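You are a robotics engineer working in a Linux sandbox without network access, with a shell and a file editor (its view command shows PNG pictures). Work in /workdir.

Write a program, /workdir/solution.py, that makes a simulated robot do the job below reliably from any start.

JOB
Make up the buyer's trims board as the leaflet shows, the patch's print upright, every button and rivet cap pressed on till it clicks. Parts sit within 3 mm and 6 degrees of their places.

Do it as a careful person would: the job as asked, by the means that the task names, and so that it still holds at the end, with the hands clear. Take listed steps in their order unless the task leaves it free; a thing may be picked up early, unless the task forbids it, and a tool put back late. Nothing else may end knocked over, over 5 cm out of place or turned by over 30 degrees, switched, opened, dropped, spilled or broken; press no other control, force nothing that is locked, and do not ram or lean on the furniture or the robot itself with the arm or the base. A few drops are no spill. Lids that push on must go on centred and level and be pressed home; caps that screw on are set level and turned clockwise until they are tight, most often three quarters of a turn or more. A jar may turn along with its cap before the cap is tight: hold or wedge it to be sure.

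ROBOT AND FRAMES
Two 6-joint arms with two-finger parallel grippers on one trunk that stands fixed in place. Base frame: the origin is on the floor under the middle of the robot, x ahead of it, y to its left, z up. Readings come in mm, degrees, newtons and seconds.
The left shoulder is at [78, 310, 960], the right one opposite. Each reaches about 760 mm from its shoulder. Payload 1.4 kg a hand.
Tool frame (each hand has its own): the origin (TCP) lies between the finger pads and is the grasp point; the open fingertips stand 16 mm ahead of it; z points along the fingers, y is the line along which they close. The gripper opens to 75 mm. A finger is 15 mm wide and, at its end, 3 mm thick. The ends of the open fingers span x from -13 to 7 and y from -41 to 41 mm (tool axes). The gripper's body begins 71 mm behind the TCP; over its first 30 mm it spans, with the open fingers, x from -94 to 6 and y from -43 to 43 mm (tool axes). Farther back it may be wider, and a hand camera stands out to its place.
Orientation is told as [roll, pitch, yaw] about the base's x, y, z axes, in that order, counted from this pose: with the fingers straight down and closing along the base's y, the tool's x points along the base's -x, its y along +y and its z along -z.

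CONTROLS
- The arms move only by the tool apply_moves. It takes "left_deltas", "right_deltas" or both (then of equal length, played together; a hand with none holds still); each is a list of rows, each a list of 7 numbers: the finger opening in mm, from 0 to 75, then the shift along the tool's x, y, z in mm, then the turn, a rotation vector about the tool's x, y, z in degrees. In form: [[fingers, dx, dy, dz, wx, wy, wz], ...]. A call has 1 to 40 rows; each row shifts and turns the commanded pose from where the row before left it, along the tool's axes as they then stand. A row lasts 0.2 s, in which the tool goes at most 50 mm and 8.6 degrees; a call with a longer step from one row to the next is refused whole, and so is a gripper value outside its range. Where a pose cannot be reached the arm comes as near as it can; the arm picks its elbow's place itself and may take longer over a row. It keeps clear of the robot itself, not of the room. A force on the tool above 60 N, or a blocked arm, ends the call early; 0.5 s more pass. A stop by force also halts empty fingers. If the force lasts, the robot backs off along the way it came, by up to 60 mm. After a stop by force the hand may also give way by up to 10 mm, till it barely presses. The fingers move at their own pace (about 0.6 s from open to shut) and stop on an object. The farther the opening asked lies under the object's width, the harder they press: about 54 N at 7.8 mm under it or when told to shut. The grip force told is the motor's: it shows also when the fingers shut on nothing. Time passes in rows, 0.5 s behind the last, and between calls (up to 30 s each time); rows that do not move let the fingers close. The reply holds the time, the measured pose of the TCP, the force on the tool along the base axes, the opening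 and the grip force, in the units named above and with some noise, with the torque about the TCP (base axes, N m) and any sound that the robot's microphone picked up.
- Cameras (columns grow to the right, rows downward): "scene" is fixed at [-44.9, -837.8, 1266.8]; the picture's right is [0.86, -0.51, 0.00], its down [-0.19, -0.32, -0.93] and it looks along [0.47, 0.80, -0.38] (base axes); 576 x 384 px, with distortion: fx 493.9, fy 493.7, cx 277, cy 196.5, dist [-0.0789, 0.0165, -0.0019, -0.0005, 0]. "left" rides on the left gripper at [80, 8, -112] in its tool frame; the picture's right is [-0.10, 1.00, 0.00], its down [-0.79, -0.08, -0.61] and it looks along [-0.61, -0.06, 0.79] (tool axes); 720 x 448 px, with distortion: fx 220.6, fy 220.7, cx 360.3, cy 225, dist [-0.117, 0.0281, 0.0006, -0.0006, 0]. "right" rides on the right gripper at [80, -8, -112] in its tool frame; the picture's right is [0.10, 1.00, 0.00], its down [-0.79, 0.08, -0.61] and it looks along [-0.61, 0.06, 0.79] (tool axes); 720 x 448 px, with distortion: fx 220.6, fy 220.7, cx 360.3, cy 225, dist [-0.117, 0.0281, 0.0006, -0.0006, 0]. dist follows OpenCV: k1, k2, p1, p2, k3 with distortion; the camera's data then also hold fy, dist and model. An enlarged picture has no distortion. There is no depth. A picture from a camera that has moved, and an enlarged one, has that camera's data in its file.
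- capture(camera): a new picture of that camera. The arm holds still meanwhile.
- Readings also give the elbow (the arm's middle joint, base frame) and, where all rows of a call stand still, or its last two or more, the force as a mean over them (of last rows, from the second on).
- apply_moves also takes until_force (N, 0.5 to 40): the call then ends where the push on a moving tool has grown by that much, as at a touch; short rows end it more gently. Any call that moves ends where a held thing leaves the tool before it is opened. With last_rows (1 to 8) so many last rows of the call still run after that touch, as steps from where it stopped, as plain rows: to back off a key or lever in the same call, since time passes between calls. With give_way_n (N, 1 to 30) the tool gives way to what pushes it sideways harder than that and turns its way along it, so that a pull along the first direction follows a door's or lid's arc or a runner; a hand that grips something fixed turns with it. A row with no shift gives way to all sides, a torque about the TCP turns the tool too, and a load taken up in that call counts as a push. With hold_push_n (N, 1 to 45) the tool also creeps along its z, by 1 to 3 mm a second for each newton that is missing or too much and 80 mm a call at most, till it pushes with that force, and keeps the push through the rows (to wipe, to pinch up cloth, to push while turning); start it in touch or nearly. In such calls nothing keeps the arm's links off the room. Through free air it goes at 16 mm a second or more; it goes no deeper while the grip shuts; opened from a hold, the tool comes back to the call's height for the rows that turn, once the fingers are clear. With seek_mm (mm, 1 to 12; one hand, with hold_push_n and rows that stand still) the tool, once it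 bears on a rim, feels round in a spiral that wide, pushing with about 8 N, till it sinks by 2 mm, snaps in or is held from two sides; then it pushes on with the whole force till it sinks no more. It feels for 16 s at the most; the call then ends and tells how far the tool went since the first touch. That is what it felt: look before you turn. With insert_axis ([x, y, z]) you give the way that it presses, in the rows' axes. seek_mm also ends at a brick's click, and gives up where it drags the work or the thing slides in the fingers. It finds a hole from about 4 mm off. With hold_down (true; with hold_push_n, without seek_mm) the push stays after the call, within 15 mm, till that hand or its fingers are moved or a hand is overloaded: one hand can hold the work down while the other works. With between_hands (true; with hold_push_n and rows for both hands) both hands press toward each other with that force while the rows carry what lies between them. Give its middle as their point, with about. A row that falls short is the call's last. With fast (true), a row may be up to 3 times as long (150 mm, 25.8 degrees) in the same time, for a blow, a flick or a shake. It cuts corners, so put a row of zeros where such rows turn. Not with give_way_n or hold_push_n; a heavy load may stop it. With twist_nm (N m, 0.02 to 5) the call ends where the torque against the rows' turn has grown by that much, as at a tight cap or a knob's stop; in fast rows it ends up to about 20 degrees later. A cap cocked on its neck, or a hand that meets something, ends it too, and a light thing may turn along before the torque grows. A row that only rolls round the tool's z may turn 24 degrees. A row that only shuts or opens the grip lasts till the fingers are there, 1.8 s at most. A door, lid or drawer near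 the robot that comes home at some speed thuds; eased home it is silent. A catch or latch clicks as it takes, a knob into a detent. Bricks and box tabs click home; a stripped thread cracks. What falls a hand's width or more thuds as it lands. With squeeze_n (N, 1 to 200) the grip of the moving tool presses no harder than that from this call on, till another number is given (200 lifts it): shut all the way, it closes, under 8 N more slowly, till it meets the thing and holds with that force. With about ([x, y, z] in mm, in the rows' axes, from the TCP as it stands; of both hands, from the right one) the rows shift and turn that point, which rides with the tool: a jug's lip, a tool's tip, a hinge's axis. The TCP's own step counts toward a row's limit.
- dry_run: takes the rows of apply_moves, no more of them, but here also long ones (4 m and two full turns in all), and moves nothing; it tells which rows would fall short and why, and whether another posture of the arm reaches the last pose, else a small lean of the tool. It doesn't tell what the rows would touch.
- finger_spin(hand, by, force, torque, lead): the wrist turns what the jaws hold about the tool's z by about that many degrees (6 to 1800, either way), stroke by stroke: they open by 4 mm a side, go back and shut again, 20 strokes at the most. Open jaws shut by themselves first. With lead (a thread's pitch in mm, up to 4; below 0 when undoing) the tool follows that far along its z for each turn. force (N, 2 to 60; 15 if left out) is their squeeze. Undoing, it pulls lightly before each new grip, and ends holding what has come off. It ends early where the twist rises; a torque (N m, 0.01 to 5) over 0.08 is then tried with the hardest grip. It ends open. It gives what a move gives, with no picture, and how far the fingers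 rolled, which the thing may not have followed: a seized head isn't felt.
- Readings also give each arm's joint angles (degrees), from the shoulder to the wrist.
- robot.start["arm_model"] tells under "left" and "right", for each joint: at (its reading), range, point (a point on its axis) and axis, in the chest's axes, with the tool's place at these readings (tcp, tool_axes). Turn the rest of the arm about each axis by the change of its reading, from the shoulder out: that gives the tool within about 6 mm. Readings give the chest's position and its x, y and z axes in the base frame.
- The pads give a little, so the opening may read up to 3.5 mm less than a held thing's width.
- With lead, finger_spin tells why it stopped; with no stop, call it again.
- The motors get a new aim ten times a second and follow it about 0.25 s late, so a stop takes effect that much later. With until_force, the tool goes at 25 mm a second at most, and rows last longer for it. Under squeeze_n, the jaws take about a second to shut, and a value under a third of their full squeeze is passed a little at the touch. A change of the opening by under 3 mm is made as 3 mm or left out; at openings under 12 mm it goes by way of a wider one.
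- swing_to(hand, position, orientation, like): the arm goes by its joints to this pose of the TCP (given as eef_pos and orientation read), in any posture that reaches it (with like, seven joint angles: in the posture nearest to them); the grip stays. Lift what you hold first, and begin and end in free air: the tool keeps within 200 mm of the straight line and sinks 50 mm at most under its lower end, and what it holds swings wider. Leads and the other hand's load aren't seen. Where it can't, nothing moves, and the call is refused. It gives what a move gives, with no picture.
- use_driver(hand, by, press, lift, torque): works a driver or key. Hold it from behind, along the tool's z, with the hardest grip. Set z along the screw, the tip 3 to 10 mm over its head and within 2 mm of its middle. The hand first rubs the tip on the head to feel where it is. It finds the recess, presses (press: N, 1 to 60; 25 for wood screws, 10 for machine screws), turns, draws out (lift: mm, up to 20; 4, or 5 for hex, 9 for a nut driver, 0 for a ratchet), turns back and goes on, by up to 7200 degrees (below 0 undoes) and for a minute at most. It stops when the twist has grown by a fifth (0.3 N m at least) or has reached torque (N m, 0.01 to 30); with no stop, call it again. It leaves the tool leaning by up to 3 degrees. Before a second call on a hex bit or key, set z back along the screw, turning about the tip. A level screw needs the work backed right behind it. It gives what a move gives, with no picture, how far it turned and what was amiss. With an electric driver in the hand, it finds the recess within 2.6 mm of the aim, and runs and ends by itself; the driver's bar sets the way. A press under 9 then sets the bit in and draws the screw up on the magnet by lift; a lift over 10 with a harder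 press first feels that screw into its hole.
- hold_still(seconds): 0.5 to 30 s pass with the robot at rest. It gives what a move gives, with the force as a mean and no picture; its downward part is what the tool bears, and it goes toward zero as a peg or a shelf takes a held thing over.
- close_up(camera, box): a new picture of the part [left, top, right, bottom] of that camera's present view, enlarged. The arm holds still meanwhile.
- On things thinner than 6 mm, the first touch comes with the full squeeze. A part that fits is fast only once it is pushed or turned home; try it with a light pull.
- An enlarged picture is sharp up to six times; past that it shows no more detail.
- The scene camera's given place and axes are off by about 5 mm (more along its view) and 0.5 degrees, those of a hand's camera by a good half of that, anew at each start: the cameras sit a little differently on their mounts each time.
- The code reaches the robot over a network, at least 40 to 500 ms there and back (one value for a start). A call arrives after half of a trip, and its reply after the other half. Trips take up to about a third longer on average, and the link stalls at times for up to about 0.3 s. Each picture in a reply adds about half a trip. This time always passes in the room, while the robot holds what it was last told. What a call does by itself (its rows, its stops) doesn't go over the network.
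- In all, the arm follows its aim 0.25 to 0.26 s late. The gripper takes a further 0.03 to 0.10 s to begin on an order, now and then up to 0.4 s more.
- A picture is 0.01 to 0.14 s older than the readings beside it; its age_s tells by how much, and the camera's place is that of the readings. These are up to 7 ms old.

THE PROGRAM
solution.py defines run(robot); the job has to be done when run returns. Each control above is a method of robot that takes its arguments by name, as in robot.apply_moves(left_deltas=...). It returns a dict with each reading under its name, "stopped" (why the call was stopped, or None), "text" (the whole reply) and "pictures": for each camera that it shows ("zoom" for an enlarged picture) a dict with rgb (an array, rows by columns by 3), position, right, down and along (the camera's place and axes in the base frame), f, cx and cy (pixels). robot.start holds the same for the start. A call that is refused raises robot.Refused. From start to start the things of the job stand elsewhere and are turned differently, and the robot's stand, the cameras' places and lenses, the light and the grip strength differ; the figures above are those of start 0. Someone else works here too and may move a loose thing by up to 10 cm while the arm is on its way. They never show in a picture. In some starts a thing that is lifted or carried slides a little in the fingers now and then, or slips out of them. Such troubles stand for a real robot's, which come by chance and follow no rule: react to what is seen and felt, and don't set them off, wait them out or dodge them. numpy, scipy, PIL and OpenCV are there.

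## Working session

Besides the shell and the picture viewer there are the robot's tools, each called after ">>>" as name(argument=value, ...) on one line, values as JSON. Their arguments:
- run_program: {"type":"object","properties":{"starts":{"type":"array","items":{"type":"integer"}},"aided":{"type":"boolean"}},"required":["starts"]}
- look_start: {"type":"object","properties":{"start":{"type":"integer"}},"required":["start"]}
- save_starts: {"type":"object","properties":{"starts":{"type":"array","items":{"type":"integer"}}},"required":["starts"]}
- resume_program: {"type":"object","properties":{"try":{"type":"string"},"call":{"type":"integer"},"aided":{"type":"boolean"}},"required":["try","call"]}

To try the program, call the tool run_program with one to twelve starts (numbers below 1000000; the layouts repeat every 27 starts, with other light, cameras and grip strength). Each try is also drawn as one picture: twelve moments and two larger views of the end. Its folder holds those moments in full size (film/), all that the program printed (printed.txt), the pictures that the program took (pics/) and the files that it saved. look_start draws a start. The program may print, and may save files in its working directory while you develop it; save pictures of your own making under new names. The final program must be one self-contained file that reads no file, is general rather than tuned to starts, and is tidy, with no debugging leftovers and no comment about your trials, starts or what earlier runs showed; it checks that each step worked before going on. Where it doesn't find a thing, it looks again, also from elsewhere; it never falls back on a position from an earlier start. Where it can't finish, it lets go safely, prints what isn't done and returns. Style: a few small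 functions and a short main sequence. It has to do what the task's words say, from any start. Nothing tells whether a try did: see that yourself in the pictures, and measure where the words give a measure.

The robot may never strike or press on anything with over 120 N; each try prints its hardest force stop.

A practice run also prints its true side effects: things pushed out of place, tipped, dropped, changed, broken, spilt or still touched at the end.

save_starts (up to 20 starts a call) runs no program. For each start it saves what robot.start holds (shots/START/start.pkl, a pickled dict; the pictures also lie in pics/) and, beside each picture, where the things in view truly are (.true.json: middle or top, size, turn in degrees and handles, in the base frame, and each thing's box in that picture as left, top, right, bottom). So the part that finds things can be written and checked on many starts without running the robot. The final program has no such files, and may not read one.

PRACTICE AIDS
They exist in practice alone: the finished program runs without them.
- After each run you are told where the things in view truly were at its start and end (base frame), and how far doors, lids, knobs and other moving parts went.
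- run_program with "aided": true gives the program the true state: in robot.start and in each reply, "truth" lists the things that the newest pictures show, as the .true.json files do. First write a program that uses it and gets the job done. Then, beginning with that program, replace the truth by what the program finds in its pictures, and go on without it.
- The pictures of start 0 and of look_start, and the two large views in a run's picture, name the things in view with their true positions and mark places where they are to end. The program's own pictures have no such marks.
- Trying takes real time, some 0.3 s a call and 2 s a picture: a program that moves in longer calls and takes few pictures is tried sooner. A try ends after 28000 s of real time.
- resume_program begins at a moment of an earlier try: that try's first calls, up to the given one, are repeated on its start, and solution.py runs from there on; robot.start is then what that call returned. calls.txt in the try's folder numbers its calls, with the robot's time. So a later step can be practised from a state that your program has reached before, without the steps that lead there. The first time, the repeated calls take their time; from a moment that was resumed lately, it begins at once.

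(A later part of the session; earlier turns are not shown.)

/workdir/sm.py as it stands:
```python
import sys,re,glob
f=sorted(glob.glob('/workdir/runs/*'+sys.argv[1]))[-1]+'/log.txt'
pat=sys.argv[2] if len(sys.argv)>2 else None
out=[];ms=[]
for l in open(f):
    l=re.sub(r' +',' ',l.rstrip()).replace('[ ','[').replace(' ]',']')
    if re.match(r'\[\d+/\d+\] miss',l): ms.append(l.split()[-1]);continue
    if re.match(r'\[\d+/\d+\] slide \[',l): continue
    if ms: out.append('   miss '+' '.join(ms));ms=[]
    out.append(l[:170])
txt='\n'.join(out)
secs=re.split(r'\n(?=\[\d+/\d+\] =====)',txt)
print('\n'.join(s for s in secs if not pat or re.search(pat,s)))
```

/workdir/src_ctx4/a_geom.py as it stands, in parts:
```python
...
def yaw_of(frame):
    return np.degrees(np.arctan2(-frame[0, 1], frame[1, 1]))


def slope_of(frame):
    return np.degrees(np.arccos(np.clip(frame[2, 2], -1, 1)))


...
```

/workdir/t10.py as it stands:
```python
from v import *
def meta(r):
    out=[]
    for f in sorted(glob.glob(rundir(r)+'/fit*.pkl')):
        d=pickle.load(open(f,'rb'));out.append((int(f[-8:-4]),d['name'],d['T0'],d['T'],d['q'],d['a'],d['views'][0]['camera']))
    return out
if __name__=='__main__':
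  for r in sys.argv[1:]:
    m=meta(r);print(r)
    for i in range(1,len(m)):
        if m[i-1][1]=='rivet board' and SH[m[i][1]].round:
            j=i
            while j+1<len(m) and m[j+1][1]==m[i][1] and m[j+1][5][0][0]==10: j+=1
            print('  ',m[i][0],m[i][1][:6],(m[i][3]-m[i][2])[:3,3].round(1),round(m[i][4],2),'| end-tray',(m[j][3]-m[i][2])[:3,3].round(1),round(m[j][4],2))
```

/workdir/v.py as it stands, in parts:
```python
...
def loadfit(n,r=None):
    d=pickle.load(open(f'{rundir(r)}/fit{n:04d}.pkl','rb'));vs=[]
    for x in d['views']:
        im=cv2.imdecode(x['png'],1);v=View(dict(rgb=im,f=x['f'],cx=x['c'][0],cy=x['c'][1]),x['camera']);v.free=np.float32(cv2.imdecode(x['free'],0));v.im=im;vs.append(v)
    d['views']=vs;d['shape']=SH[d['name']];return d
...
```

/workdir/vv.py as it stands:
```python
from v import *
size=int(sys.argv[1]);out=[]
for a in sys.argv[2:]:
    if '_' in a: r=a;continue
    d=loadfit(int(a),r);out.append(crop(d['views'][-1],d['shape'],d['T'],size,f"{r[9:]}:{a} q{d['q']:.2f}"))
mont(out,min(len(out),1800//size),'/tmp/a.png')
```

>>> run_program(starts=[1,5,11,13,16,20,21,22,24,25,26,14])

```text
start 1: the program ran to its end; ended at 1463 s after 845 calls; force stops 0; side effects: none; picture: runs/037_start1/film.png
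truly, at the start (base frame, mm): trims board middle [448.0, 88.0, 767.0], turned 161.0 degrees; button fly sample middle [538.0, 478.0, 767.0], turned -84.0 degrees; zip sample middle [545.0, 413.0, 769.0], turned -84.0 degrees; waistband patch middle [605.0, 335.0, 767.0], turned -84.0 degrees; pocket sample middle [511.0, 325.0, 767.0], turned -84.0 degrees; sample spool middle [558.0, -87.0, 775.0], turned -79.0 degrees; sample spool middle [588.0, -234.0, 775.0], turned -79.0 degrees; fly button middle [470.0, -207.0, 770.0], turned -79.0 degrees; fly button middle [450.0, -109.0, 770.0], turned -79.0 degrees; fly button middle [480.0, -256.0, 770.0], turned -79.0 degrees; fly button middle [460.0, -158.0, 770.0], turned -79.0 degrees; rivet cap middle [514.0, -147.0, 769.0], turned -79.0 degrees; rivet cap middle [524.0, -196.0, 769.0], turned -79.0 degrees; rivet cap middle [534.0, -245.0, 769.0], turned -79.0 degrees; rivet cap middle [578.0, -185.0, 769.0], turned -79.0 degrees; rivet board middle [524.0, -170.0, 758.0], turned -79.0 degrees
truly, at the end (base frame, mm): trims board middle [448.0, 100.0, 767.0], turned 160.0 degrees; button fly sample middle [533.0, 62.0, 762.0], turned 160.0 degrees; zip sample middle [482.0, 80.0, 764.0], turned 160.0 degrees; waistband patch middle [376.0, 67.0, 762.0], turned 160.0 degrees; pocket sample middle [436.0, 133.0, 762.0], turned 160.0 degrees; sample spool middle [363.0, 137.0, 778.0], turned -42.0 degrees; sample spool middle [379.0, 181.0, 778.0], turned -23.0 degrees; fly button middle [515.0, 11.0, 769.0], turned -56.0 degrees; fly button middle [528.0, 45.0, 769.0], turned -67.0 degrees; fly button middle [540.0, 79.0, 769.0], turned -43.0 degrees; fly button middle [552.0, 113.0, 769.0], turned -57.0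 degrees; rivet cap middle [460.0, 17.0, 768.0], turned -66.0 degrees; rivet cap middle [506.0, 143.0, 768.0], turned -54.0 degrees; rivet cap middle [404.0, 57.0, 768.0], turned -31.0 degrees; rivet cap middle [350.0, 76.0, 768.0], turned -30.0 degrees; rivet cap middle [447.0, 106.0, 768.0], turned -43.0 degrees
The board is made up.

start 5: the program ran to its end; ended at 1349 s after 810 calls; force stops 0; side effects: none; picture: runs/037_start5/film.png
truly, at the start (base frame, mm): trims board middle [501.0, 56.0, 767.0], turned -78.0 degrees; button fly sample middle [394.0, 443.0, 767.0], turned -65.0 degrees; zip sample middle [422.0, 384.0, 769.0], turned -65.0 degrees; waistband patch middle [505.0, 330.0, 767.0], turned -65.0 degrees; pocket sample middle [421.0, 291.0, 767.0], turned -65.0 degrees; sample spool middle [598.0, -148.0, 775.0], turned -66.0 degrees; sample spool middle [659.0, -285.0, 775.0], turned -66.0 degrees; fly button middle [538.0, -285.0, 770.0], turned -66.0 degrees; fly button middle [498.0, -193.0, 770.0], turned -66.0 degrees; fly button middle [559.0, -330.0, 770.0], turned -66.0 degrees; fly button middle [518.0, -239.0, 770.0], turned -66.0 degrees; sample rest middle [430.0, 366.0, 756.0], turned -65.0 degrees
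truly, at the end (base frame, mm): trims board middle [510.0, 57.0, 767.0], turned -76.0 degrees; button fly sample middle [493.0, 148.0, 762.0], turned -76.0 degrees; zip sample middle [505.0, 97.0, 764.0], turned -76.0 degrees; waistband patch middle [575.0, 15.0, 762.0], turned -76.0 degrees; pocket sample middle [485.0, 29.0, 762.0], turned -77.0 degrees; sample spool middle [525.0, -34.0, 778.0], turned -54.0 degrees; sample spool middle [479.0, -46.0, 778.0], turned -34.0 degrees; fly button middle [545.0, 162.0, 769.0], turned -20.0 degrees; fly button middle [510.0, 154.0, 769.0], turned -31.0 degrees; fly button middle [475.0, 145.0, 769.0], turned -10.0 degrees; fly button middle [440.0, 136.0, 769.0], turned -20.0 degrees; rivet cap middle [571.0, 113.0, 768.0], turned -37.0 degrees; rivet cap middle [441.0, 81.0, 768.0], turned -24.0 degrees; rivet cap middle [569.0, 44.0, 768.0], turned -31.0 degrees; rivet cap middle [583.0, -11.0, 768.0], turned -34.0 degrees; rivet cap middle [504.0, 52.0, 768.0], turned -31.0 degrees
The board is made up.

start 11: the program ran to its end; ended at 1690 s after 1013 calls; force stops 0; side effects: none; picture: runs/037_start11/film.png
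truly, at the start (base frame, mm): trims board middle [451.0, 104.0, 760.0], turned -176.0 degrees; button fly sample middle [531.0, 466.0, 760.0], turned -65.0 degrees; zip sample middle [558.0, 407.0, 762.0], turned -65.0 degrees; waistband patch middle [640.0, 352.0, 760.0], turned -65.0 degrees; pocket sample middle [558.0, 314.0, 760.0], turned -65.0 degrees; sample spool middle [480.0, -99.0, 768.0], turned -99.0 degrees; sample spool middle [456.0, -247.0, 768.0], turned -99.0 degrees; fly button middle [355.0, -180.0, 763.0], turned -99.0 degrees; fly button middle [371.0, -81.0, 763.0], turned -99.0 degrees; fly button middle [347.0, -229.0, 763.0], turned -99.0 degrees; fly button middle [363.0, -130.0, 763.0], turned -99.0 degrees; rivet cap middle [426.0, -90.0, 762.0], turned -99.0 degrees; rivet cap middle [418.0, -139.0, 762.0], turned -99.0 degrees; rivet cap middle [409.0, -189.0, 762.0], turned -99.0 degrees; rivet cap middle [401.0, -238.0, 762.0], turned -99.0 degrees; rivet cap middle [472.0, -148.0, 762.0], turned -99.0 degrees
truly, at the end (base frame, mm): trims board middle [440.0, 126.0, 760.0], turned -176.0 degrees; button fly sample middle [533.0, 126.0, 755.0], turned -176.0 degrees; zip sample middle [479.0, 123.0, 757.0], turned -176.0 degrees; waistband patch middle [389.0, 67.0, 755.0], turned -176.0 degrees; pocket sample middle [416.0, 153.0, 755.0], turned -176.0 degrees; sample spool middle [348.0, 126.0, 771.0], turned -76.0 degrees; sample spool middle [344.0, 174.0, 771.0], turned -57.0 degrees; fly button middle [538.0, 72.0, 763.0], turned -66.0 degrees; fly button middle [535.0, 108.0, 763.0], turned -75.0 degrees; fly button middle [533.0, 144.0, 763.0], turned -53.0 degrees; fly button middle [530.0, 180.0, 763.0], turned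 -62.0 degrees; rivet cap middle [485.0, 56.0, 762.0], turned -88.0 degrees; rivet cap middle [476.0, 189.0, 762.0], turned -60.0 degrees; rivet cap middle [417.0, 69.0, 762.0], turned -85.0 degrees; rivet cap middle [360.0, 65.0, 762.0], turned -65.0 degrees; rivet cap middle [436.0, 132.0, 762.0], turned -79.0 degrees
The board is made up.

start 13: the program ran to its end; ended at 5278 s after 4221 calls; force stops 0; side effects: none; picture: runs/037_start13/film.png
truly, at the start (base frame, mm): trims board middle [502.0, 105.0, 762.0], turned -87.0 degrees; button fly sample middle [542.0, 484.0, 762.0], turned -127.0 degrees; zip sample middle [503.0, 433.0, 764.0], turned -127.0 degrees; waistband patch middle [493.0, 335.0, 762.0], turned -127.0 degrees; pocket sample middle [422.0, 390.0, 762.0], turned -127.0 degrees; sample spool middle [576.0, -143.0, 770.0], turned -112.0 degrees; sample spool middle [520.0, -282.0, 770.0], turned -112.0 degrees; fly button middle [436.0, -195.0, 766.0], turned -112.0 degrees; fly button middle [474.0, -102.0, 766.0], turned -112.0 degrees; fly button middle [418.0, -241.0, 766.0], turned -112.0 degrees; fly button middle [455.0, -148.0, 766.0], turned -112.0 degrees; rivet cap middle [469.0, -261.0, 765.0], turned -112.0 degrees; rivet board middle [501.0, -194.0, 753.0], turned -112.0 degrees; sample rest middle [491.0, 417.0, 752.0], turned -127.0 degrees
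truly, at the end (base frame, mm): trims board middle [504.0, 103.0, 762.0], turned -80.0 degrees; button fly sample middle [494.0, 197.0, 757.0], turned -80.0 degrees; zip sample middle [503.0, 143.0, 759.0], turned -81.0 degrees; waistband patch middle [567.0, 58.0, 757.0], turned -81.0 degrees; pocket sample middle [479.0, 79.0, 757.0], turned -82.0 degrees; sample spool middle [513.0, 12.0, 773.0], turned -82.0 degrees; sample spool middle [482.0, -188.0, 766.0], turned 81.0 degrees; fly button middle [396.0, -187.0, 760.0], turned -117.0 degrees; fly button middle [512.0, 200.0, 765.0], turned -77.0 degrees; fly button middle [388.0, -246.0, 766.0], turned -109.0 degrees; fly button middle [441.0, 188.0, 765.0], turned -64.0 degrees; rivet cap middle [569.0, 155.0, 764.0], turned -82.0 degrees; rivet cap middle [572.0, 30.0, 764.0], turned -85.0 degrees; rivet cap middle [499.0, 99.0, 764.0], turned -70.0 degrees; rivet cap middle [563.0, 86.0, 764.0], turned -64.0 degrees; rivet cap middle [509.0, -235.0, 765.0], turned -110.0 degrees
GIVEN UP the gold button is nowhere to be seen
GIVEN UP the black button is nowhere to be seen
GIVEN UP the rivet cap cannot be got home
GIVEN UP the rivet cap cannot be got home
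GIVEN UP the spool is nowhere to be seen
Not done: gold button, black button, rivet cap, rivet cap, spool

start 16: the program ran to its end; ended at 3322 s after 2277 calls; force stops 0; side effects: none; picture: runs/037_start16/film.png
truly, at the start (base frame, mm): trims board middle [450.0, 56.0, 751.0], turned -88.0 degrees; button fly sample middle [587.0, 426.0, 751.0], turned -95.0 degrees; zip sample middle [582.0, 361.0, 753.0], turned -95.0 degrees; waistband patch middle [627.0, 273.0, 751.0], turned -95.0 degrees; pocket sample middle [532.0, 280.0, 751.0], turned -95.0 degrees; sample spool middle [638.0, -228.0, 759.0], turned -126.0 degrees; sample spool middle [550.0, -349.0, 759.0], turned -126.0 degrees; fly button middle [490.0, -244.0, 754.0], turned -126.0 degrees; fly button middle [549.0, -163.0, 754.0], turned -126.0 degrees; fly button middle [461.0, -285.0, 754.0], turned -126.0 degrees; fly button middle [520.0, -204.0, 754.0], turned -126.0 degrees; rivet board middle [553.0, -259.0, 742.0], turned -126.0 degrees; sample rest middle [580.0, 341.0, 740.0], turned -95.0 degrees
truly, at the end (base frame, mm): trims board middle [451.0, 57.0, 751.0], turned -95.0 degrees; button fly sample middle [464.0, 150.0, 746.0], turned -95.0 degrees; zip sample middle [460.0, 96.0, 748.0], turned -95.0 degrees; waistband patch middle [500.0, -4.0, 746.0], turned -95.0 degrees; pocket sample middle [418.0, 39.0, 746.0], turned -97.0 degrees; sample spool middle [609.0, -221.0, 759.0], turned -128.0 degrees; sample spool middle [513.0, -340.0, 759.0], turned -128.0 degrees; fly button middle [519.0, 145.0, 753.0], turned -94.0 degrees; fly button middle [518.0, -153.0, 754.0], turned -128.0 degrees; fly button middle [425.0, -270.0, 754.0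], turned -127.0 degrees; fly button middle [411.0, 154.0, 753.0], turned -88.0 degrees; rivet cap middle [527.0, 90.0, 752.0], turned -108.0 degrees; rivet cap middle [499.0, -31.0, 752.0], turned -119.0 degrees; rivet cap middle [445.0, 54.0, 752.0], turned -83.0 degrees; rivet cap middle [394.0, 102.0, 752.0], turned -71.0 degrees; rivet cap middle [503.0, 25.0, 752.0], turned -91.0 degrees
GIVEN UP the silver button is nowhere to be seen
GIVEN UP the black button is nowhere to be seen
GIVEN UP the rivet cap is nowhere to be seen
GIVEN UP the spool is nowhere to be seen
GIVEN UP the spool is nowhere to be seen
Not done: silver button, black button, rivet cap, spool, spool

start 20: the program ran to its end; ended at 463 s after 335 calls; force stops 0; side effects: none; picture: runs/037_start20/film.png
truly, at the start (base frame, mm): trims board middle [450.0, -10.0, 761.0], turned 13.0 degrees; button fly sample middle [448.0, 344.0, 761.0], turned -86.0 degrees; zip sample middle [452.0, 279.0, 763.0], turned -86.0 degrees; waistband patch middle [511.0, 199.0, 761.0], turned -86.0 degrees; pocket sample middle [417.0, 192.0, 761.0], turned -86.0 degrees; sample spool middle [584.0, -214.0, 769.0], turned -104.0 degrees; sample spool middle [549.0, -359.0, 769.0], turned -104.0 degrees; fly button middle [454.0, -285.0, 764.0], turned -104.0 degrees; fly button middle [477.0, -188.0, 764.0], turned -104.0 degrees; fly button middle [442.0, -333.0, 764.0], turned -104.0 degrees; fly button middle [465.0, -236.0, 764.0], turned -104.0 degrees; rivet board middle [518.0, -275.0, 752.0], turned -104.0 degrees; sample rest middle [454.0, 259.0, 751.0], turned -86.0 degrees
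truly, at the end (base frame, mm): trims board middle [447.0, -10.0, 761.0], turned 13.0 degrees; button fly sample middle [454.0, 362.0, 771.0], turned -87.0 degrees; zip sample middle [408.0, -12.0, 758.0], turned 13.0 degrees; waistband patch middle [488.0, 57.0, 756.0], turned 13.0 degrees; pocket sample middle [476.0, -32.0, 756.0], turned 14.0 degrees; sample spool middle [584.0, -214.0, 769.0], turned -104.0 degrees; sample spool middle [549.0, -359.0, 769.0], turned -104.0 degrees; fly button middle [454.0, -285.0, 764.0], turned -104.0 degrees; fly button middle [477.0, -188.0, 764.0], turned -104.0 degrees; fly button middle [442.0, -333.0, 764.0], turned -104.0 degrees; fly button middle [465.0, -236.0, 764.0], turned -104.0 degrees; rivet cap middle [531.0, -201.0, 763.0], turned -104.0 degrees; rivet cap middle [519.0, -249.0, 763.0], turned -104.0 degrees; rivet cap middle [507.0, -298.0, 763.0], turned -104.0 degrees; rivet cap middle [572.0, -262.0, 763.0], turned -104.0 degrees; sample rest middle [460.0, 260.0, 751.0], turned -86.0 degrees
           ~~~~~~~~~~~~^^
Refused: row 13 steps farther than a row can; nothing moved

start 21: the program ran to its end; ended at 1640 s after 785 calls; force stops 0; side effects: none; picture: runs/037_start21/film.png
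truly, at the start (base frame, mm): trims board middle [403.0, 108.0, 762.0], turned 162.0 degrees; button fly sample middle [363.0, 501.0, 762.0], turned -87.0 degrees; zip sample middle [366.0, 436.0, 764.0], turned -87.0 degrees; waistband patch middle [422.0, 355.0, 762.0], turned -87.0 degrees; pocket sample middle [327.0, 351.0, 762.0], turned -87.0 degrees; sample spool middle [595.0, -67.0, 770.0], turned -87.0 degrees; sample spool middle [604.0, -217.0, 770.0], turned -87.0 degrees; fly button middle [491.0, -174.0, 765.0], turned -87.0 degrees; fly button middle [485.0, -74.0, 765.0], turned -87.0 degrees; fly button middle [494.0, -224.0, 765.0], turned -87.0 degrees; fly button middle [488.0, -124.0, 765.0], turned -87.0 degrees; rivet cap middle [540.0, -71.0, 764.0], turned -87.0 degrees; rivet cap middle [543.0, -120.0, 764.0], turned -87.0 degrees; rivet cap middle [546.0, -170.0, 764.0], turned -87.0 degrees; rivet cap middle [549.0, -220.0, 764.0], turned -87.0 degrees; rivet cap middle [598.0, -117.0, 764.0], turned -87.0 degrees
truly, at the end (base frame, mm): trims board middle [398.0, 120.0, 762.0], turned 162.0 degrees; button fly sample middle [485.0, 85.0, 757.0], turned 162.0 degrees; zip sample middle [433.0, 101.0, 759.0], turned 161.0 degrees; waistband patch middle [327.0, 84.0, 757.0], turned 162.0 degrees; pocket sample middle [385.0, 152.0, 757.0], turned 162.0 degrees; sample spool middle [312.0, 154.0, 773.0], turned -50.0 degrees; sample spool middle [327.0, 200.0, 773.0], turned -34.0 degrees; fly button middle [468.0, 34.0, 765.0], turned -64.0 degrees; fly button middle [480.0, 68.0, 765.0], turned -74.0 degrees; fly button middle [491.0, 102.0, 765.0], turned -54.0 degrees; fly button middle [502.0, 136.0, 765.0], turned -61.0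 degrees; rivet cap middle [413.0, 38.0, 764.0], turned -66.0 degrees; rivet cap middle [355.0, 76.0, 764.0], turned -49.0 degrees; rivet cap middle [301.0, 94.0, 764.0], turned -33.0 degrees; rivet cap middle [397.0, 127.0, 764.0], turned -57.0 degrees; rivet cap middle [361.0, 138.0, 764.0], turned -54.0 degrees
The board is made up.

start 22: the program ran to its end; ended at 2105 s after 990 calls; force stops 0; side effects: none; picture: runs/037_start22/film.png
truly, at the start (base frame, mm): trims board middle [499.0, 137.0, 761.0], turned -5.0 degrees; button fly sample middle [507.0, 503.0, 761.0], turned -109.0 degrees; zip sample middle [486.0, 441.0, 763.0], turned -109.0 degrees; waistband patch middle [508.0, 345.0, 761.0], turned -109.0 degrees; pocket sample middle [422.0, 374.0, 761.0], turned -109.0 degrees; sample spool middle [590.0, -76.0, 769.0], turned -83.0 degrees; sample spool middle [607.0, -225.0, 769.0], turned -83.0 degrees; fly button middle [492.0, -188.0, 764.0], turned -83.0 degrees; fly button middle [480.0, -89.0, 764.0], turned -83.0 degrees; fly button middle [497.0, -238.0, 764.0], turned -83.0 degrees; fly button middle [486.0, -138.0, 764.0], turned -83.0 degrees; sample rest middle [480.0, 423.0, 751.0], turned -109.0 degrees; rivet board middle [548.0, -156.0, 752.0], turned -83.0 degrees
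truly, at the end (base frame, mm): trims board middle [498.0, 145.0, 761.0], turned -32.0 degrees; button fly sample middle [423.0, 201.0, 756.0], turned -32.0 degrees; zip sample middle [468.0, 171.0, 758.0], turned -33.0 degrees; waistband patch middle [574.0, 162.0, 756.0], turned -32.0 degrees; pocket sample middle [502.0, 111.0, 756.0], turned -32.0 degrees; sample spool middle [573.0, 91.0, 772.0], turned -90.0 degrees; sample spool middle [547.0, 50.0, 772.0], turned -79.0 degrees; fly button middle [451.0, 246.0, 764.0], turned -58.0 degrees; fly button middle [432.0, 216.0, 764.0], turned -70.0 degrees; fly button middle [412.0, 185.0, 764.0], turned -54.0 degrees; fly button middle [393.0, 155.0, 764.0], turned -71.0 degrees; rivet cap middle [503.0, 228.0, 763.0], turned -71.0 degrees; rivet cap middle [432.0, 115.0, 763.0], turned -75.0 degrees; rivet cap middle [550.0, 178.0, 763.0], turned -69.0 degrees; rivet cap middle [598.0, 147.0, 763.0], turned -59.0 degrees; rivet cap middle [498.0, 139.0, 763.0], turned -58.0 degrees
The board is made up.

start 24: the program ran to its end; ended at 1012 s after 672 calls; force stops 0; side effects: none; picture: runs/037_start24/film.png
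truly, at the start (base frame, mm): trims board middle [457.0, 30.0, 752.0], turned 22.0 degrees; button fly sample middle [434.0, 385.0, 752.0], turned -71.0 degrees; zip sample middle [456.0, 324.0, 754.0], turned -71.0 degrees; waistband patch middle [533.0, 262.0, 752.0], turned -71.0 degrees; pocket sample middle [444.0, 231.0, 752.0], turned -71.0 degrees; sample spool middle [588.0, -168.0, 760.0], turned -85.0 degrees; sample spool middle [601.0, -318.0, 760.0], turned -85.0 degrees; fly button middle [487.0, -277.0, 756.0], turned -85.0 degrees; fly button middle [479.0, -178.0, 756.0], turned -85.0 degrees; fly button middle [492.0, -327.0, 756.0], turned -85.0 degrees; fly button middle [483.0, -228.0, 756.0], turned -85.0 degrees; rivet cap middle [542.0, -273.0, 755.0], turned -85.0 degrees; rivet cap middle [546.0, -323.0, 755.0], turned -85.0 degrees; rivet board middle [545.0, -247.0, 743.0], turned -85.0 degrees; sample rest middle [462.0, 305.0, 742.0], turned -71.0 degrees
truly, at the end (base frame, mm): trims board middle [464.0, 39.0, 752.0], turned 22.0 degrees; button fly sample middle [434.0, 385.0, 752.0], turned -71.0 degrees; zip sample middle [456.0, 324.0, 754.0], turned -71.0 degrees; waistband patch middle [533.0, 262.0, 752.0], turned -71.0 degrees; pocket sample middle [509.0, 13.0, 747.0], turned 22.0 degrees; sample spool middle [588.0, -168.0, 760.0], turned -85.0 degrees; sample spool middle [601.0, -318.0, 760.0], turned -85.0 degrees; fly button middle [487.0, -277.0, 756.0], turned -85.0 degrees; fly button middle [479.0, -178.0, 756.0], turned -85.0 degrees; fly button middle [492.0, -327.0, 756.0], turned -85.0 degrees; fly button middle [483.0, -228.0, 756.0], turned -85.0 degrees; rivet cap middle [533.0, -173.0, 755.0],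 turned -85.0 degrees; rivet cap middle [538.0, -223.0, 755.0], turned -85.0 degrees; rivet cap middle [542.0, -273.0, 755.0], turned -85.0 degrees; rivet cap middle [546.0, -323.0, 755.0], turned -85.0 degrees; rivet cap middle [593.0, -218.0, 755.0], turned -85.0 degrees
GIVEN UP the pocket cannot be got home
Stopped: the pocket cannot be got home
Not done: pocket, patch, zip, fly, gold button, silver button, black button, red button, rivet cap, rivet cap, rivet cap, rivet cap, rivet cap, rivet cap, spool, spool

start 25: the program ran to its end; ended at 1421 s after 797 calls; force stops 0; side effects: none; picture: runs/037_start25/film.png
truly, at the start (base frame, mm): trims board middle [463.0, 100.0, 762.0], turned -9.0 degrees; button fly sample middle [444.0, 464.0, 762.0], turned -108.0 degrees; zip sample middle [423.0, 402.0, 764.0], turned -108.0 degrees; waistband patch middle [446.0, 306.0, 762.0], turned -108.0 degrees; pocket sample middle [358.0, 335.0, 762.0], turned -108.0 degrees; sample spool middle [462.0, -71.0, 770.0], turned -93.0 degrees; sample spool middle [455.0, -221.0, 770.0], turned -93.0 degrees; fly button middle [348.0, -166.0, 766.0], turned -93.0 degrees; fly button middle [353.0, -66.0, 766.0], turned -93.0 degrees; fly button middle [345.0, -216.0, 766.0], turned -93.0 degrees; fly button middle [350.0, -116.0, 766.0], turned -93.0 degrees; rivet cap middle [408.0, -69.0, 765.0], turned -93.0 degrees; rivet cap middle [405.0, -119.0, 765.0], turned -93.0 degrees; rivet cap middle [403.0, -169.0, 765.0], turned -93.0 degrees; rivet cap middle [400.0, -219.0, 765.0], turned -93.0 degrees; rivet cap middle [458.0, -171.0, 765.0], turned -93.0 degrees
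truly, at the end (base frame, mm): trims board middle [472.0, 101.0, 762.0], turned -10.0 degrees; button fly sample middle [380.0, 123.0, 757.0], turned -10.0 degrees; zip sample middle [434.0, 113.0, 759.0], turned -10.0 degrees; waistband patch middle [535.0, 146.0, 757.0], turned -10.0 degrees; pocket sample middle [490.0, 67.0, 757.0], turned -10.0 degrees; sample spool middle [562.0, 80.0, 773.0], turned -78.0 degrees; sample spool middle [553.0, 33.0, 773.0], turned -64.0 degrees; fly button middle [390.0, 176.0, 765.0], turned -57.0 degrees; fly button middle [384.0, 141.0, 765.0], turned -71.0 degrees; fly button middle [378.0, 105.0, 765.0], turned -58.0 degrees; fly button middle [372.0, 70.0, 765.0], turned -64.0 degrees; rivet cap middle [445.0, 180.0, 764.0], turned -62.0 degrees; rivet cap middle [423.0, 48.0, 764.0], turned -68.0 degrees; rivet cap middle [508.0, 151.0, 764.0], turned -59.0 degrees; rivet cap middle [564.0, 142.0, 764.0], turned -58.0 degrees; rivet cap middle [474.0, 95.0, 764.0], turned -63.0 degrees
The board is made up.

start 26: the program ran to its end; ended at 2239 s after 1150 calls; force stops 0; side effects: none; picture: runs/037_start26/film.png
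truly, at the start (base frame, mm): trims board middle [420.0, 133.0, 749.0], turned -9.0 degrees; button fly sample middle [398.0, 528.0, 749.0], turned -89.0 degrees; zip sample middle [400.0, 463.0, 751.0], turned -89.0 degrees; waistband patch middle [454.0, 380.0, 749.0], turned -89.0 degrees; pocket sample middle [361.0, 378.0, 749.0], turned -89.0 degrees; sample spool middle [519.0, -63.0, 757.0], turned -83.0 degrees; sample spool middle [536.0, -212.0, 757.0], turned -83.0 degrees; fly button middle [421.0, -175.0, 752.0], turned -83.0 degrees; fly button middle [409.0, -75.0, 752.0], turned -83.0 degrees; fly button middle [426.0, -224.0, 752.0], turned -83.0 degrees; fly button middle [415.0, -125.0, 752.0], turned -83.0 degrees; rivet cap middle [464.0, -69.0, 751.0], turned -83.0 degrees; rivet cap middle [470.0, -119.0, 751.0], turned -83.0 degrees; rivet cap middle [475.0, -168.0, 751.0], turned -83.0 degrees; rivet cap middle [481.0, -218.0, 751.0], turned -83.0 degrees; rivet cap middle [524.0, -112.0, 751.0], turned -83.0 degrees
truly, at the end (base frame, mm): trims board middle [420.0, 144.0, 749.0], turned -9.0 degrees; button fly sample middle [328.0, 166.0, 744.0], turned -9.0 degrees; zip sample middle [382.0, 156.0, 746.0], turned -10.0 degrees; waistband patch middle [483.0, 189.0, 744.0], turned -9.0 degrees; pocket sample middle [438.0, 114.0, 744.0], turned -10.0 degrees; sample spool middle [510.0, 123.0, 760.0], turned -69.0 degrees; sample spool middle [503.0, 76.0, 760.0], turned -54.0 degrees; fly button middle [338.0, 219.0, 752.0], turned -37.0 degrees; fly button middle [332.0, 183.0, 752.0], turned -55.0 degrees; fly button middle [326.0, 148.0, 752.0], turned -32.0 degrees; fly button middle [320.0, 112.0, 752.0], turned -49.0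 degrees; rivet cap middle [393.0, 223.0, 751.0], turned -54.0 degrees; rivet cap middle [371.0, 90.0, 751.0], turned -53.0 degrees; rivet cap middle [456.0, 194.0, 751.0], turned -48.0 degrees; rivet cap middle [512.0, 185.0, 751.0], turned -37.0 degrees; rivet cap middle [422.0, 138.0, 751.0], turned -53.0 degrees
The board is made up.

start 14: the program ran to its end; ended at 1138 s after 727 calls; force stops 0; side effects: none; picture: runs/037_start14/film.png
truly, at the start (base frame, mm): trims board middle [543.0, -37.0, 767.0], turned 89.0 degrees; button fly sample middle [646.0, 337.0, 767.0], turned -103.0 degrees; zip sample middle [631.0, 274.0, 769.0], turned -103.0 degrees; waistband patch middle [663.0, 180.0, 767.0], turned -103.0 degrees; pocket sample middle [570.0, 202.0, 767.0], turned -103.0 degrees; sample spool middle [541.0, -233.0, 775.0], turned -75.0 degrees; sample spool middle [580.0, -377.0, 775.0], turned -75.0 degrees; fly button middle [461.0, -358.0, 770.0], turned -75.0 degrees; fly button middle [435.0, -261.0, 770.0], turned -75.0 degrees; fly button middle [474.0, -406.0, 770.0], turned -75.0 degrees; fly button middle [448.0, -310.0, 770.0], turned -75.0 degrees; rivet board middle [512.0, -318.0, 758.0], turned -75.0 degrees
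truly, at the end (base frame, mm): trims board middle [513.0, 11.0, 767.0], turned 91.0 degrees; button fly sample middle [646.0, 337.0, 767.0], turned -103.0 degrees; zip sample middle [631.0, 274.0, 769.0], turned -103.0 degrees; waistband patch middle [663.0, 180.0, 767.0], turned -103.0 degrees; pocket sample middle [538.0, -13.0, 762.0], turned 24.0 degrees; sample spool middle [626.0, -266.0, 762.0], turned -89.0 degrees; sample spool middle [588.0, -383.0, 775.0], turned -76.0 degrees; fly button middle [470.0, -361.0, 770.0], turned -76.0 degrees; fly button middle [446.0, -264.0, 770.0], turned -76.0 degrees; fly button middle [482.0, -409.0, 770.0], turned -76.0 degrees; fly button middle [458.0, -312.0, 770.0], turned -76.0 degrees; rivet cap middle [499.0, -251.0, 769.0], turned -76.0 degrees; rivet cap middle [511.0, -299.0, 769.0], turned -76.0 degrees; rivet board middle [522.0, -322.0, 758.0], turned -76.0 degrees
GIVEN UP the pocket cannot be got home
Stopped: the pocket cannot be got home
Not done: pocket, patch, zip, fly, gold button, silver button, black button, red button, rivet cap, rivet cap, rivet cap, rivet cap, rivet cap, rivet cap, spool, spool
```

```bash
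cd /workdir; python3 sm.py 037_start13 'gold' | head -70 | cut -c1-130
```

```text
[0/4] calib [1.54 1.24 -1.1] [0.]
[0/8] calib [1.46 1.23 -1.09] [0.01]
[0/12] calib [1.42 1.23 -1.05] [0.]
[0/16] calib [1.41 1.23 -1.03] [0.]
[0/22] calib [0.19 0.19 1.43] [0.12]
[0/26] calib [0.14 0.17 1.57] [0.09]
[0/30] calib [0.13 0.16 1.6] [0.09]
[0/34] calib [0.13 0.16 1.6] [0.09]
[8/53] survey [(array([0., 0., 0.]), 0), (array([502., 82., 758.]), -90), (array([494., 410., 744.]), -130), (array([487., -214., 
[8/54] tones [5.56 0.01 -0.01 5.53 0.02 0.02 5.55 -0.04 -0. 5.89 0.06 0.05]
[8/54] SWAPPED gold button
[8/54] SWAPPED silver button
[8/54] tones [5.83 0.04 0.04 5.78 -0.05 0.]
[84/278] ===== gold button [-94. 60.]
[84/278] grip right yaw 0 tilt 30 13.4
   miss 6.02
[88/289] TROUBLE the gold button is not where it was expected
[98/306] hunted [20.96 41.37 -0.01] 0 0
[98/306] grip right yaw 0 tilt 30 13.8
   miss 4.67
[104/315] TROUBLE the gold button is not where it was expected
[113/331] hunted [-0.97 -28.52 -9.49] 0 0
[113/331] grip right yaw 0 tilt 30 13.5
[117/338] TROUBLE the gold button is not where it was expected
[124/353] hunted [0.11 -3.01 0.] 0 0
[124/353] grip right yaw 0 tilt 30 13.4
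[129/361] TROUBLE the gold button is not where it was expected
[137/377] hunted [9.38 32.46 -0.] 0 0
[137/377] grip right yaw 50 tilt 40 49.7
[140/384] TROUBLE the gold button is not where it was expected
[294/523] GIVEN UP the gold button is nowhere to be seen
```

```bash
cd /workdir && python3 sm.py 037_start16 'gold|silver' | head -60 | cut -c1-130; head -14 runs/037_start16/log.txt runs/037_start13/log.txt | cut -c1-200
```

```text
[0/4] calib [-1.33 1.06 2.88] [0.]
[0/8] calib [-1.29 1.05 2.79] [0.]
[0/12] calib [-1.32 1.05 2.79] [0.]
[0/16] calib [-1.32 1.05 2.79] [0.]
[0/22] calib [0.11 -0.82 0.71] [0.]
[0/26] calib [0.05 -0.82 0.73] [0.]
[0/30] calib [0.05 -0.82 0.74] [0.]
[0/34] calib [0.05 -0.82 0.74] [0.]
[9/54] survey [(array([0., 0., 0.]), 0), (array([455., 56., 743.]), -89), (array([583., 335., 728.]), -96), (array([530., -284., 7
[9/55] tones [4.88 -0.01 0.01 5.51 0.02 0.02 4.57 -0.03 0. 5.9 0.04 0.05]
[9/55] SWAPPED gold button
[9/55] SWAPPED silver button
[9/55] SWAPPED red button
[9/55] tones [5.79 0.03 0.05 5.69 -0.06 0.02]
[93/272] ===== gold button [-94. 60.]
[93/272] grip right yaw 0 tilt 20 6.2
[96/281] TROUBLE the gold button is not where it was expected
[123/306] hunted [-26.78 78.84 -1.93] 0 0
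[123/306] grip right yaw 0 tilt 20 4.4
[126/313] TROUBLE the gold button is not where it was expected
[140/328] hunted [2.43 -56.83 -7.57] 0 0
[140/328] grip right yaw 0 tilt 25 6.4
[143/335] TROUBLE the gold button is not where it was expected
[156/349] hunted [0.36 2.01 0.] 0 0
[156/349] grip right yaw 50 tilt 30 23.9
[159/356] TROUBLE the gold button is not where it was expected
[173/371] hunted [-0.15 -0.54 -0.] 0 0
[173/371] grip right yaw -50 tilt 30 24.0
[176/378] TROUBLE the gold button is not where it was expected
[199/401] hunted [5.68 52.16 4.06] 0 0
[199/401] grip right yaw 50 tilt 25 18.9
   miss 7.2 0.64 1.23 1.1
[206/416] gripped [-1.83 0.33 -1.13] 17.4
[209/421] held q0.90 [0.13 0.18 0.93] 17.4
   miss 4.51 2.71 1.12
[214/430] held q0.93 [0.15 0.12 -0.13] 17.4
[214/430] lowered [-0.68 -0.12 0.99] 0
[214/431] TEXT apply_moves heard: snap
[214/431] push 4 [-1.8 -2.7 5.3] [439.7 82.6 770.]
[214/436] ===== silver button [-94. 24.]
[214/436] grip right yaw 0 tilt 20 2.6
[218/443] TROUBLE the silver button is not where it was expected
[246/468] hunted [10.32 172.01 -39.45] 0 0
[246/468] grip right yaw 0 tilt 20 2.6
[249/473] TROUBLE the rivet board is not where it was expected
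[406/610] GIVEN UP the silver button is nowhere to be seen
==> runs/037_start16/log.txt <==
[0/4] calib [-1.33  1.06  2.88] [0.]
[0/8] calib [-1.29  1.05  2.79] [0.]
[0/12] calib [-1.32  1.05  2.79] [0.]
[0/16] calib [-1.32  1.05  2.79] [0.]
[0/22] calib [ 0.11 -0.82  0.71] [0.]
[0/26] calib [ 0.05 -0.82  0.73] [0.]
[0/30] calib [ 0.05 -0.82  0.74] [0.]
[0/34] calib [ 0.05 -0.82  0.74] [0.]
[9/54] survey [(array([0., 0., 0.]), 0), (array([455.,  56., 743.]), -89), (array([583., 335., 728.]), -96), (array([ 530., -284.,  765.]), -40)]
[9/55] tones [ 4.88 -0.01  0.01  5.51  0.02  0.02  4.57 -0.03  0.    5.9   0.04  0.05]
[9/55] SWAPPED gold button
[9/55] SWAPPED silver button
[9/55] SWAPPED red button
[9/55] tones [ 5.79  0.03  0.05  5.69 -0.06  0.02]

==> runs/037_start13/log.txt <==
[0/4] calib [ 1.54  1.24 -1.1 ] [0.]
[0/8] calib [ 1.46  1.23 -1.09] [0.01]
[0/12] calib [ 1.42  1.23 -1.05] [0.]
[0/16] calib [ 1.41  1.23 -1.03] [0.]
[0/22] calib [0.19 0.19 1.43] [0.12]
[0/26] calib [0.14 0.17 1.57] [0.09]
[0/30] calib [0.13 0.16 1.6 ] [0.09]
[0/34] calib [0.13 0.16 1.6 ] [0.09]
[8/53] survey [(array([0., 0., 0.]), 0), (array([502.,  82., 758.]), -90), (array([494., 410., 744.]), -130), (array([ 487., -214.,  773.]), -24)]
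[8/54] tones [ 5.56  0.01 -0.01  5.53  0.02  0.02  5.55 -0.04 -0.    5.89  0.06  0.05]
[8/54] SWAPPED gold button
[8/54] SWAPPED silver button
[8/54] tones [ 5.83  0.04  0.04  5.78 -0.05  0.  ]
[8/54] ===== pocket [ 22. -24.]
```

```bash
cd /workdir && python3 - <<'E'
from t10 import *
for r in ('037_start13','037_start16'):
    for n in range(1,11):
        d=loadfit(n,r);print(r,n,d['name'],d['T0'][:3,3].round(),round(yaw_of(d['T0'])),d['T'][:3,3].round(),round(yaw_of(d['T'])),round(slope_of(d['T'])),round(d['q'],2))
E
python3 vv.py 440 037_start13 6 7 8 037_start16 7 8 9
```

```text
037_start13 1 trims board [512.  74. 750.] -86 [508.  74. 760.] -90 2 1.0
037_start13 2 trims board [508.  74. 760.] -90 [508.  74. 760.] -90 2 1.0
037_start13 3 trims board [508.  74. 760.] -90 [508.  74. 760.] -90 2 1.0
037_start13 4 sample rest [506. 428. 746.] -132 [498. 427. 751.] -130 4 0.9
037_start13 5 sample rest [498. 427. 751.] -130 [498. 427. 751.] -130 4 1.0
037_start13 6 rivet board [ 498. -220.  746.] -32 [ 478. -215.  765.] -24 2 0.65
037_start13 7 rivet board [ 478. -215.  765.] -24 [ 478. -215.  765.] -24 2 0.7
037_start13 8 rivet board [ 486. -215.  765.] -24 [ 478. -215.  765.] -24 2 0.71
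037_start13 9 trims board [502.  82. 758.] -90 [496.  69. 755.] -90 3 0.95
037_start13 10 trims board [500.  84. 757.] -90 [510.  98. 758.] -90 3 0.94
037_start16 1 trims board [452.  62. 750.] 86 [455.  62. 745.] 91 2 0.62
037_start16 2 trims board [455.  62. 745.] -89 [455.  62. 745.] -89 2 0.94
037_start16 3 trims board [455.  62. 745.] -89 [455.  62. 744.] -89 1 0.95
037_start16 4 sample rest [567. 338. 732.] -94 [572. 333. 717.] -96 2 0.91
037_start16 5 sample rest [572. 333. 717.] -96 [572. 333. 717.] -96 2 0.89
037_start16 6 rivet board [ 555. -282.  732.] -40 [ 527. -279.  761.] -40 1 0.67
037_start16 7 rivet board [467. -18. 732.] -94 [470.  -3. 728.] -92 1 0.42
037_start16 8 rivet board [ 527. -279.  761.] -40 [ 527. -279.  761.] -40 1 0.75
037_start16 9 rivet board [ 535. -279.  761.] -40 [ 527. -279.  761.] -40 1 0.74
037_start16 10 trims board [455.  56. 743.] -89 [462.  58. 749.] -89 2 0.95
```

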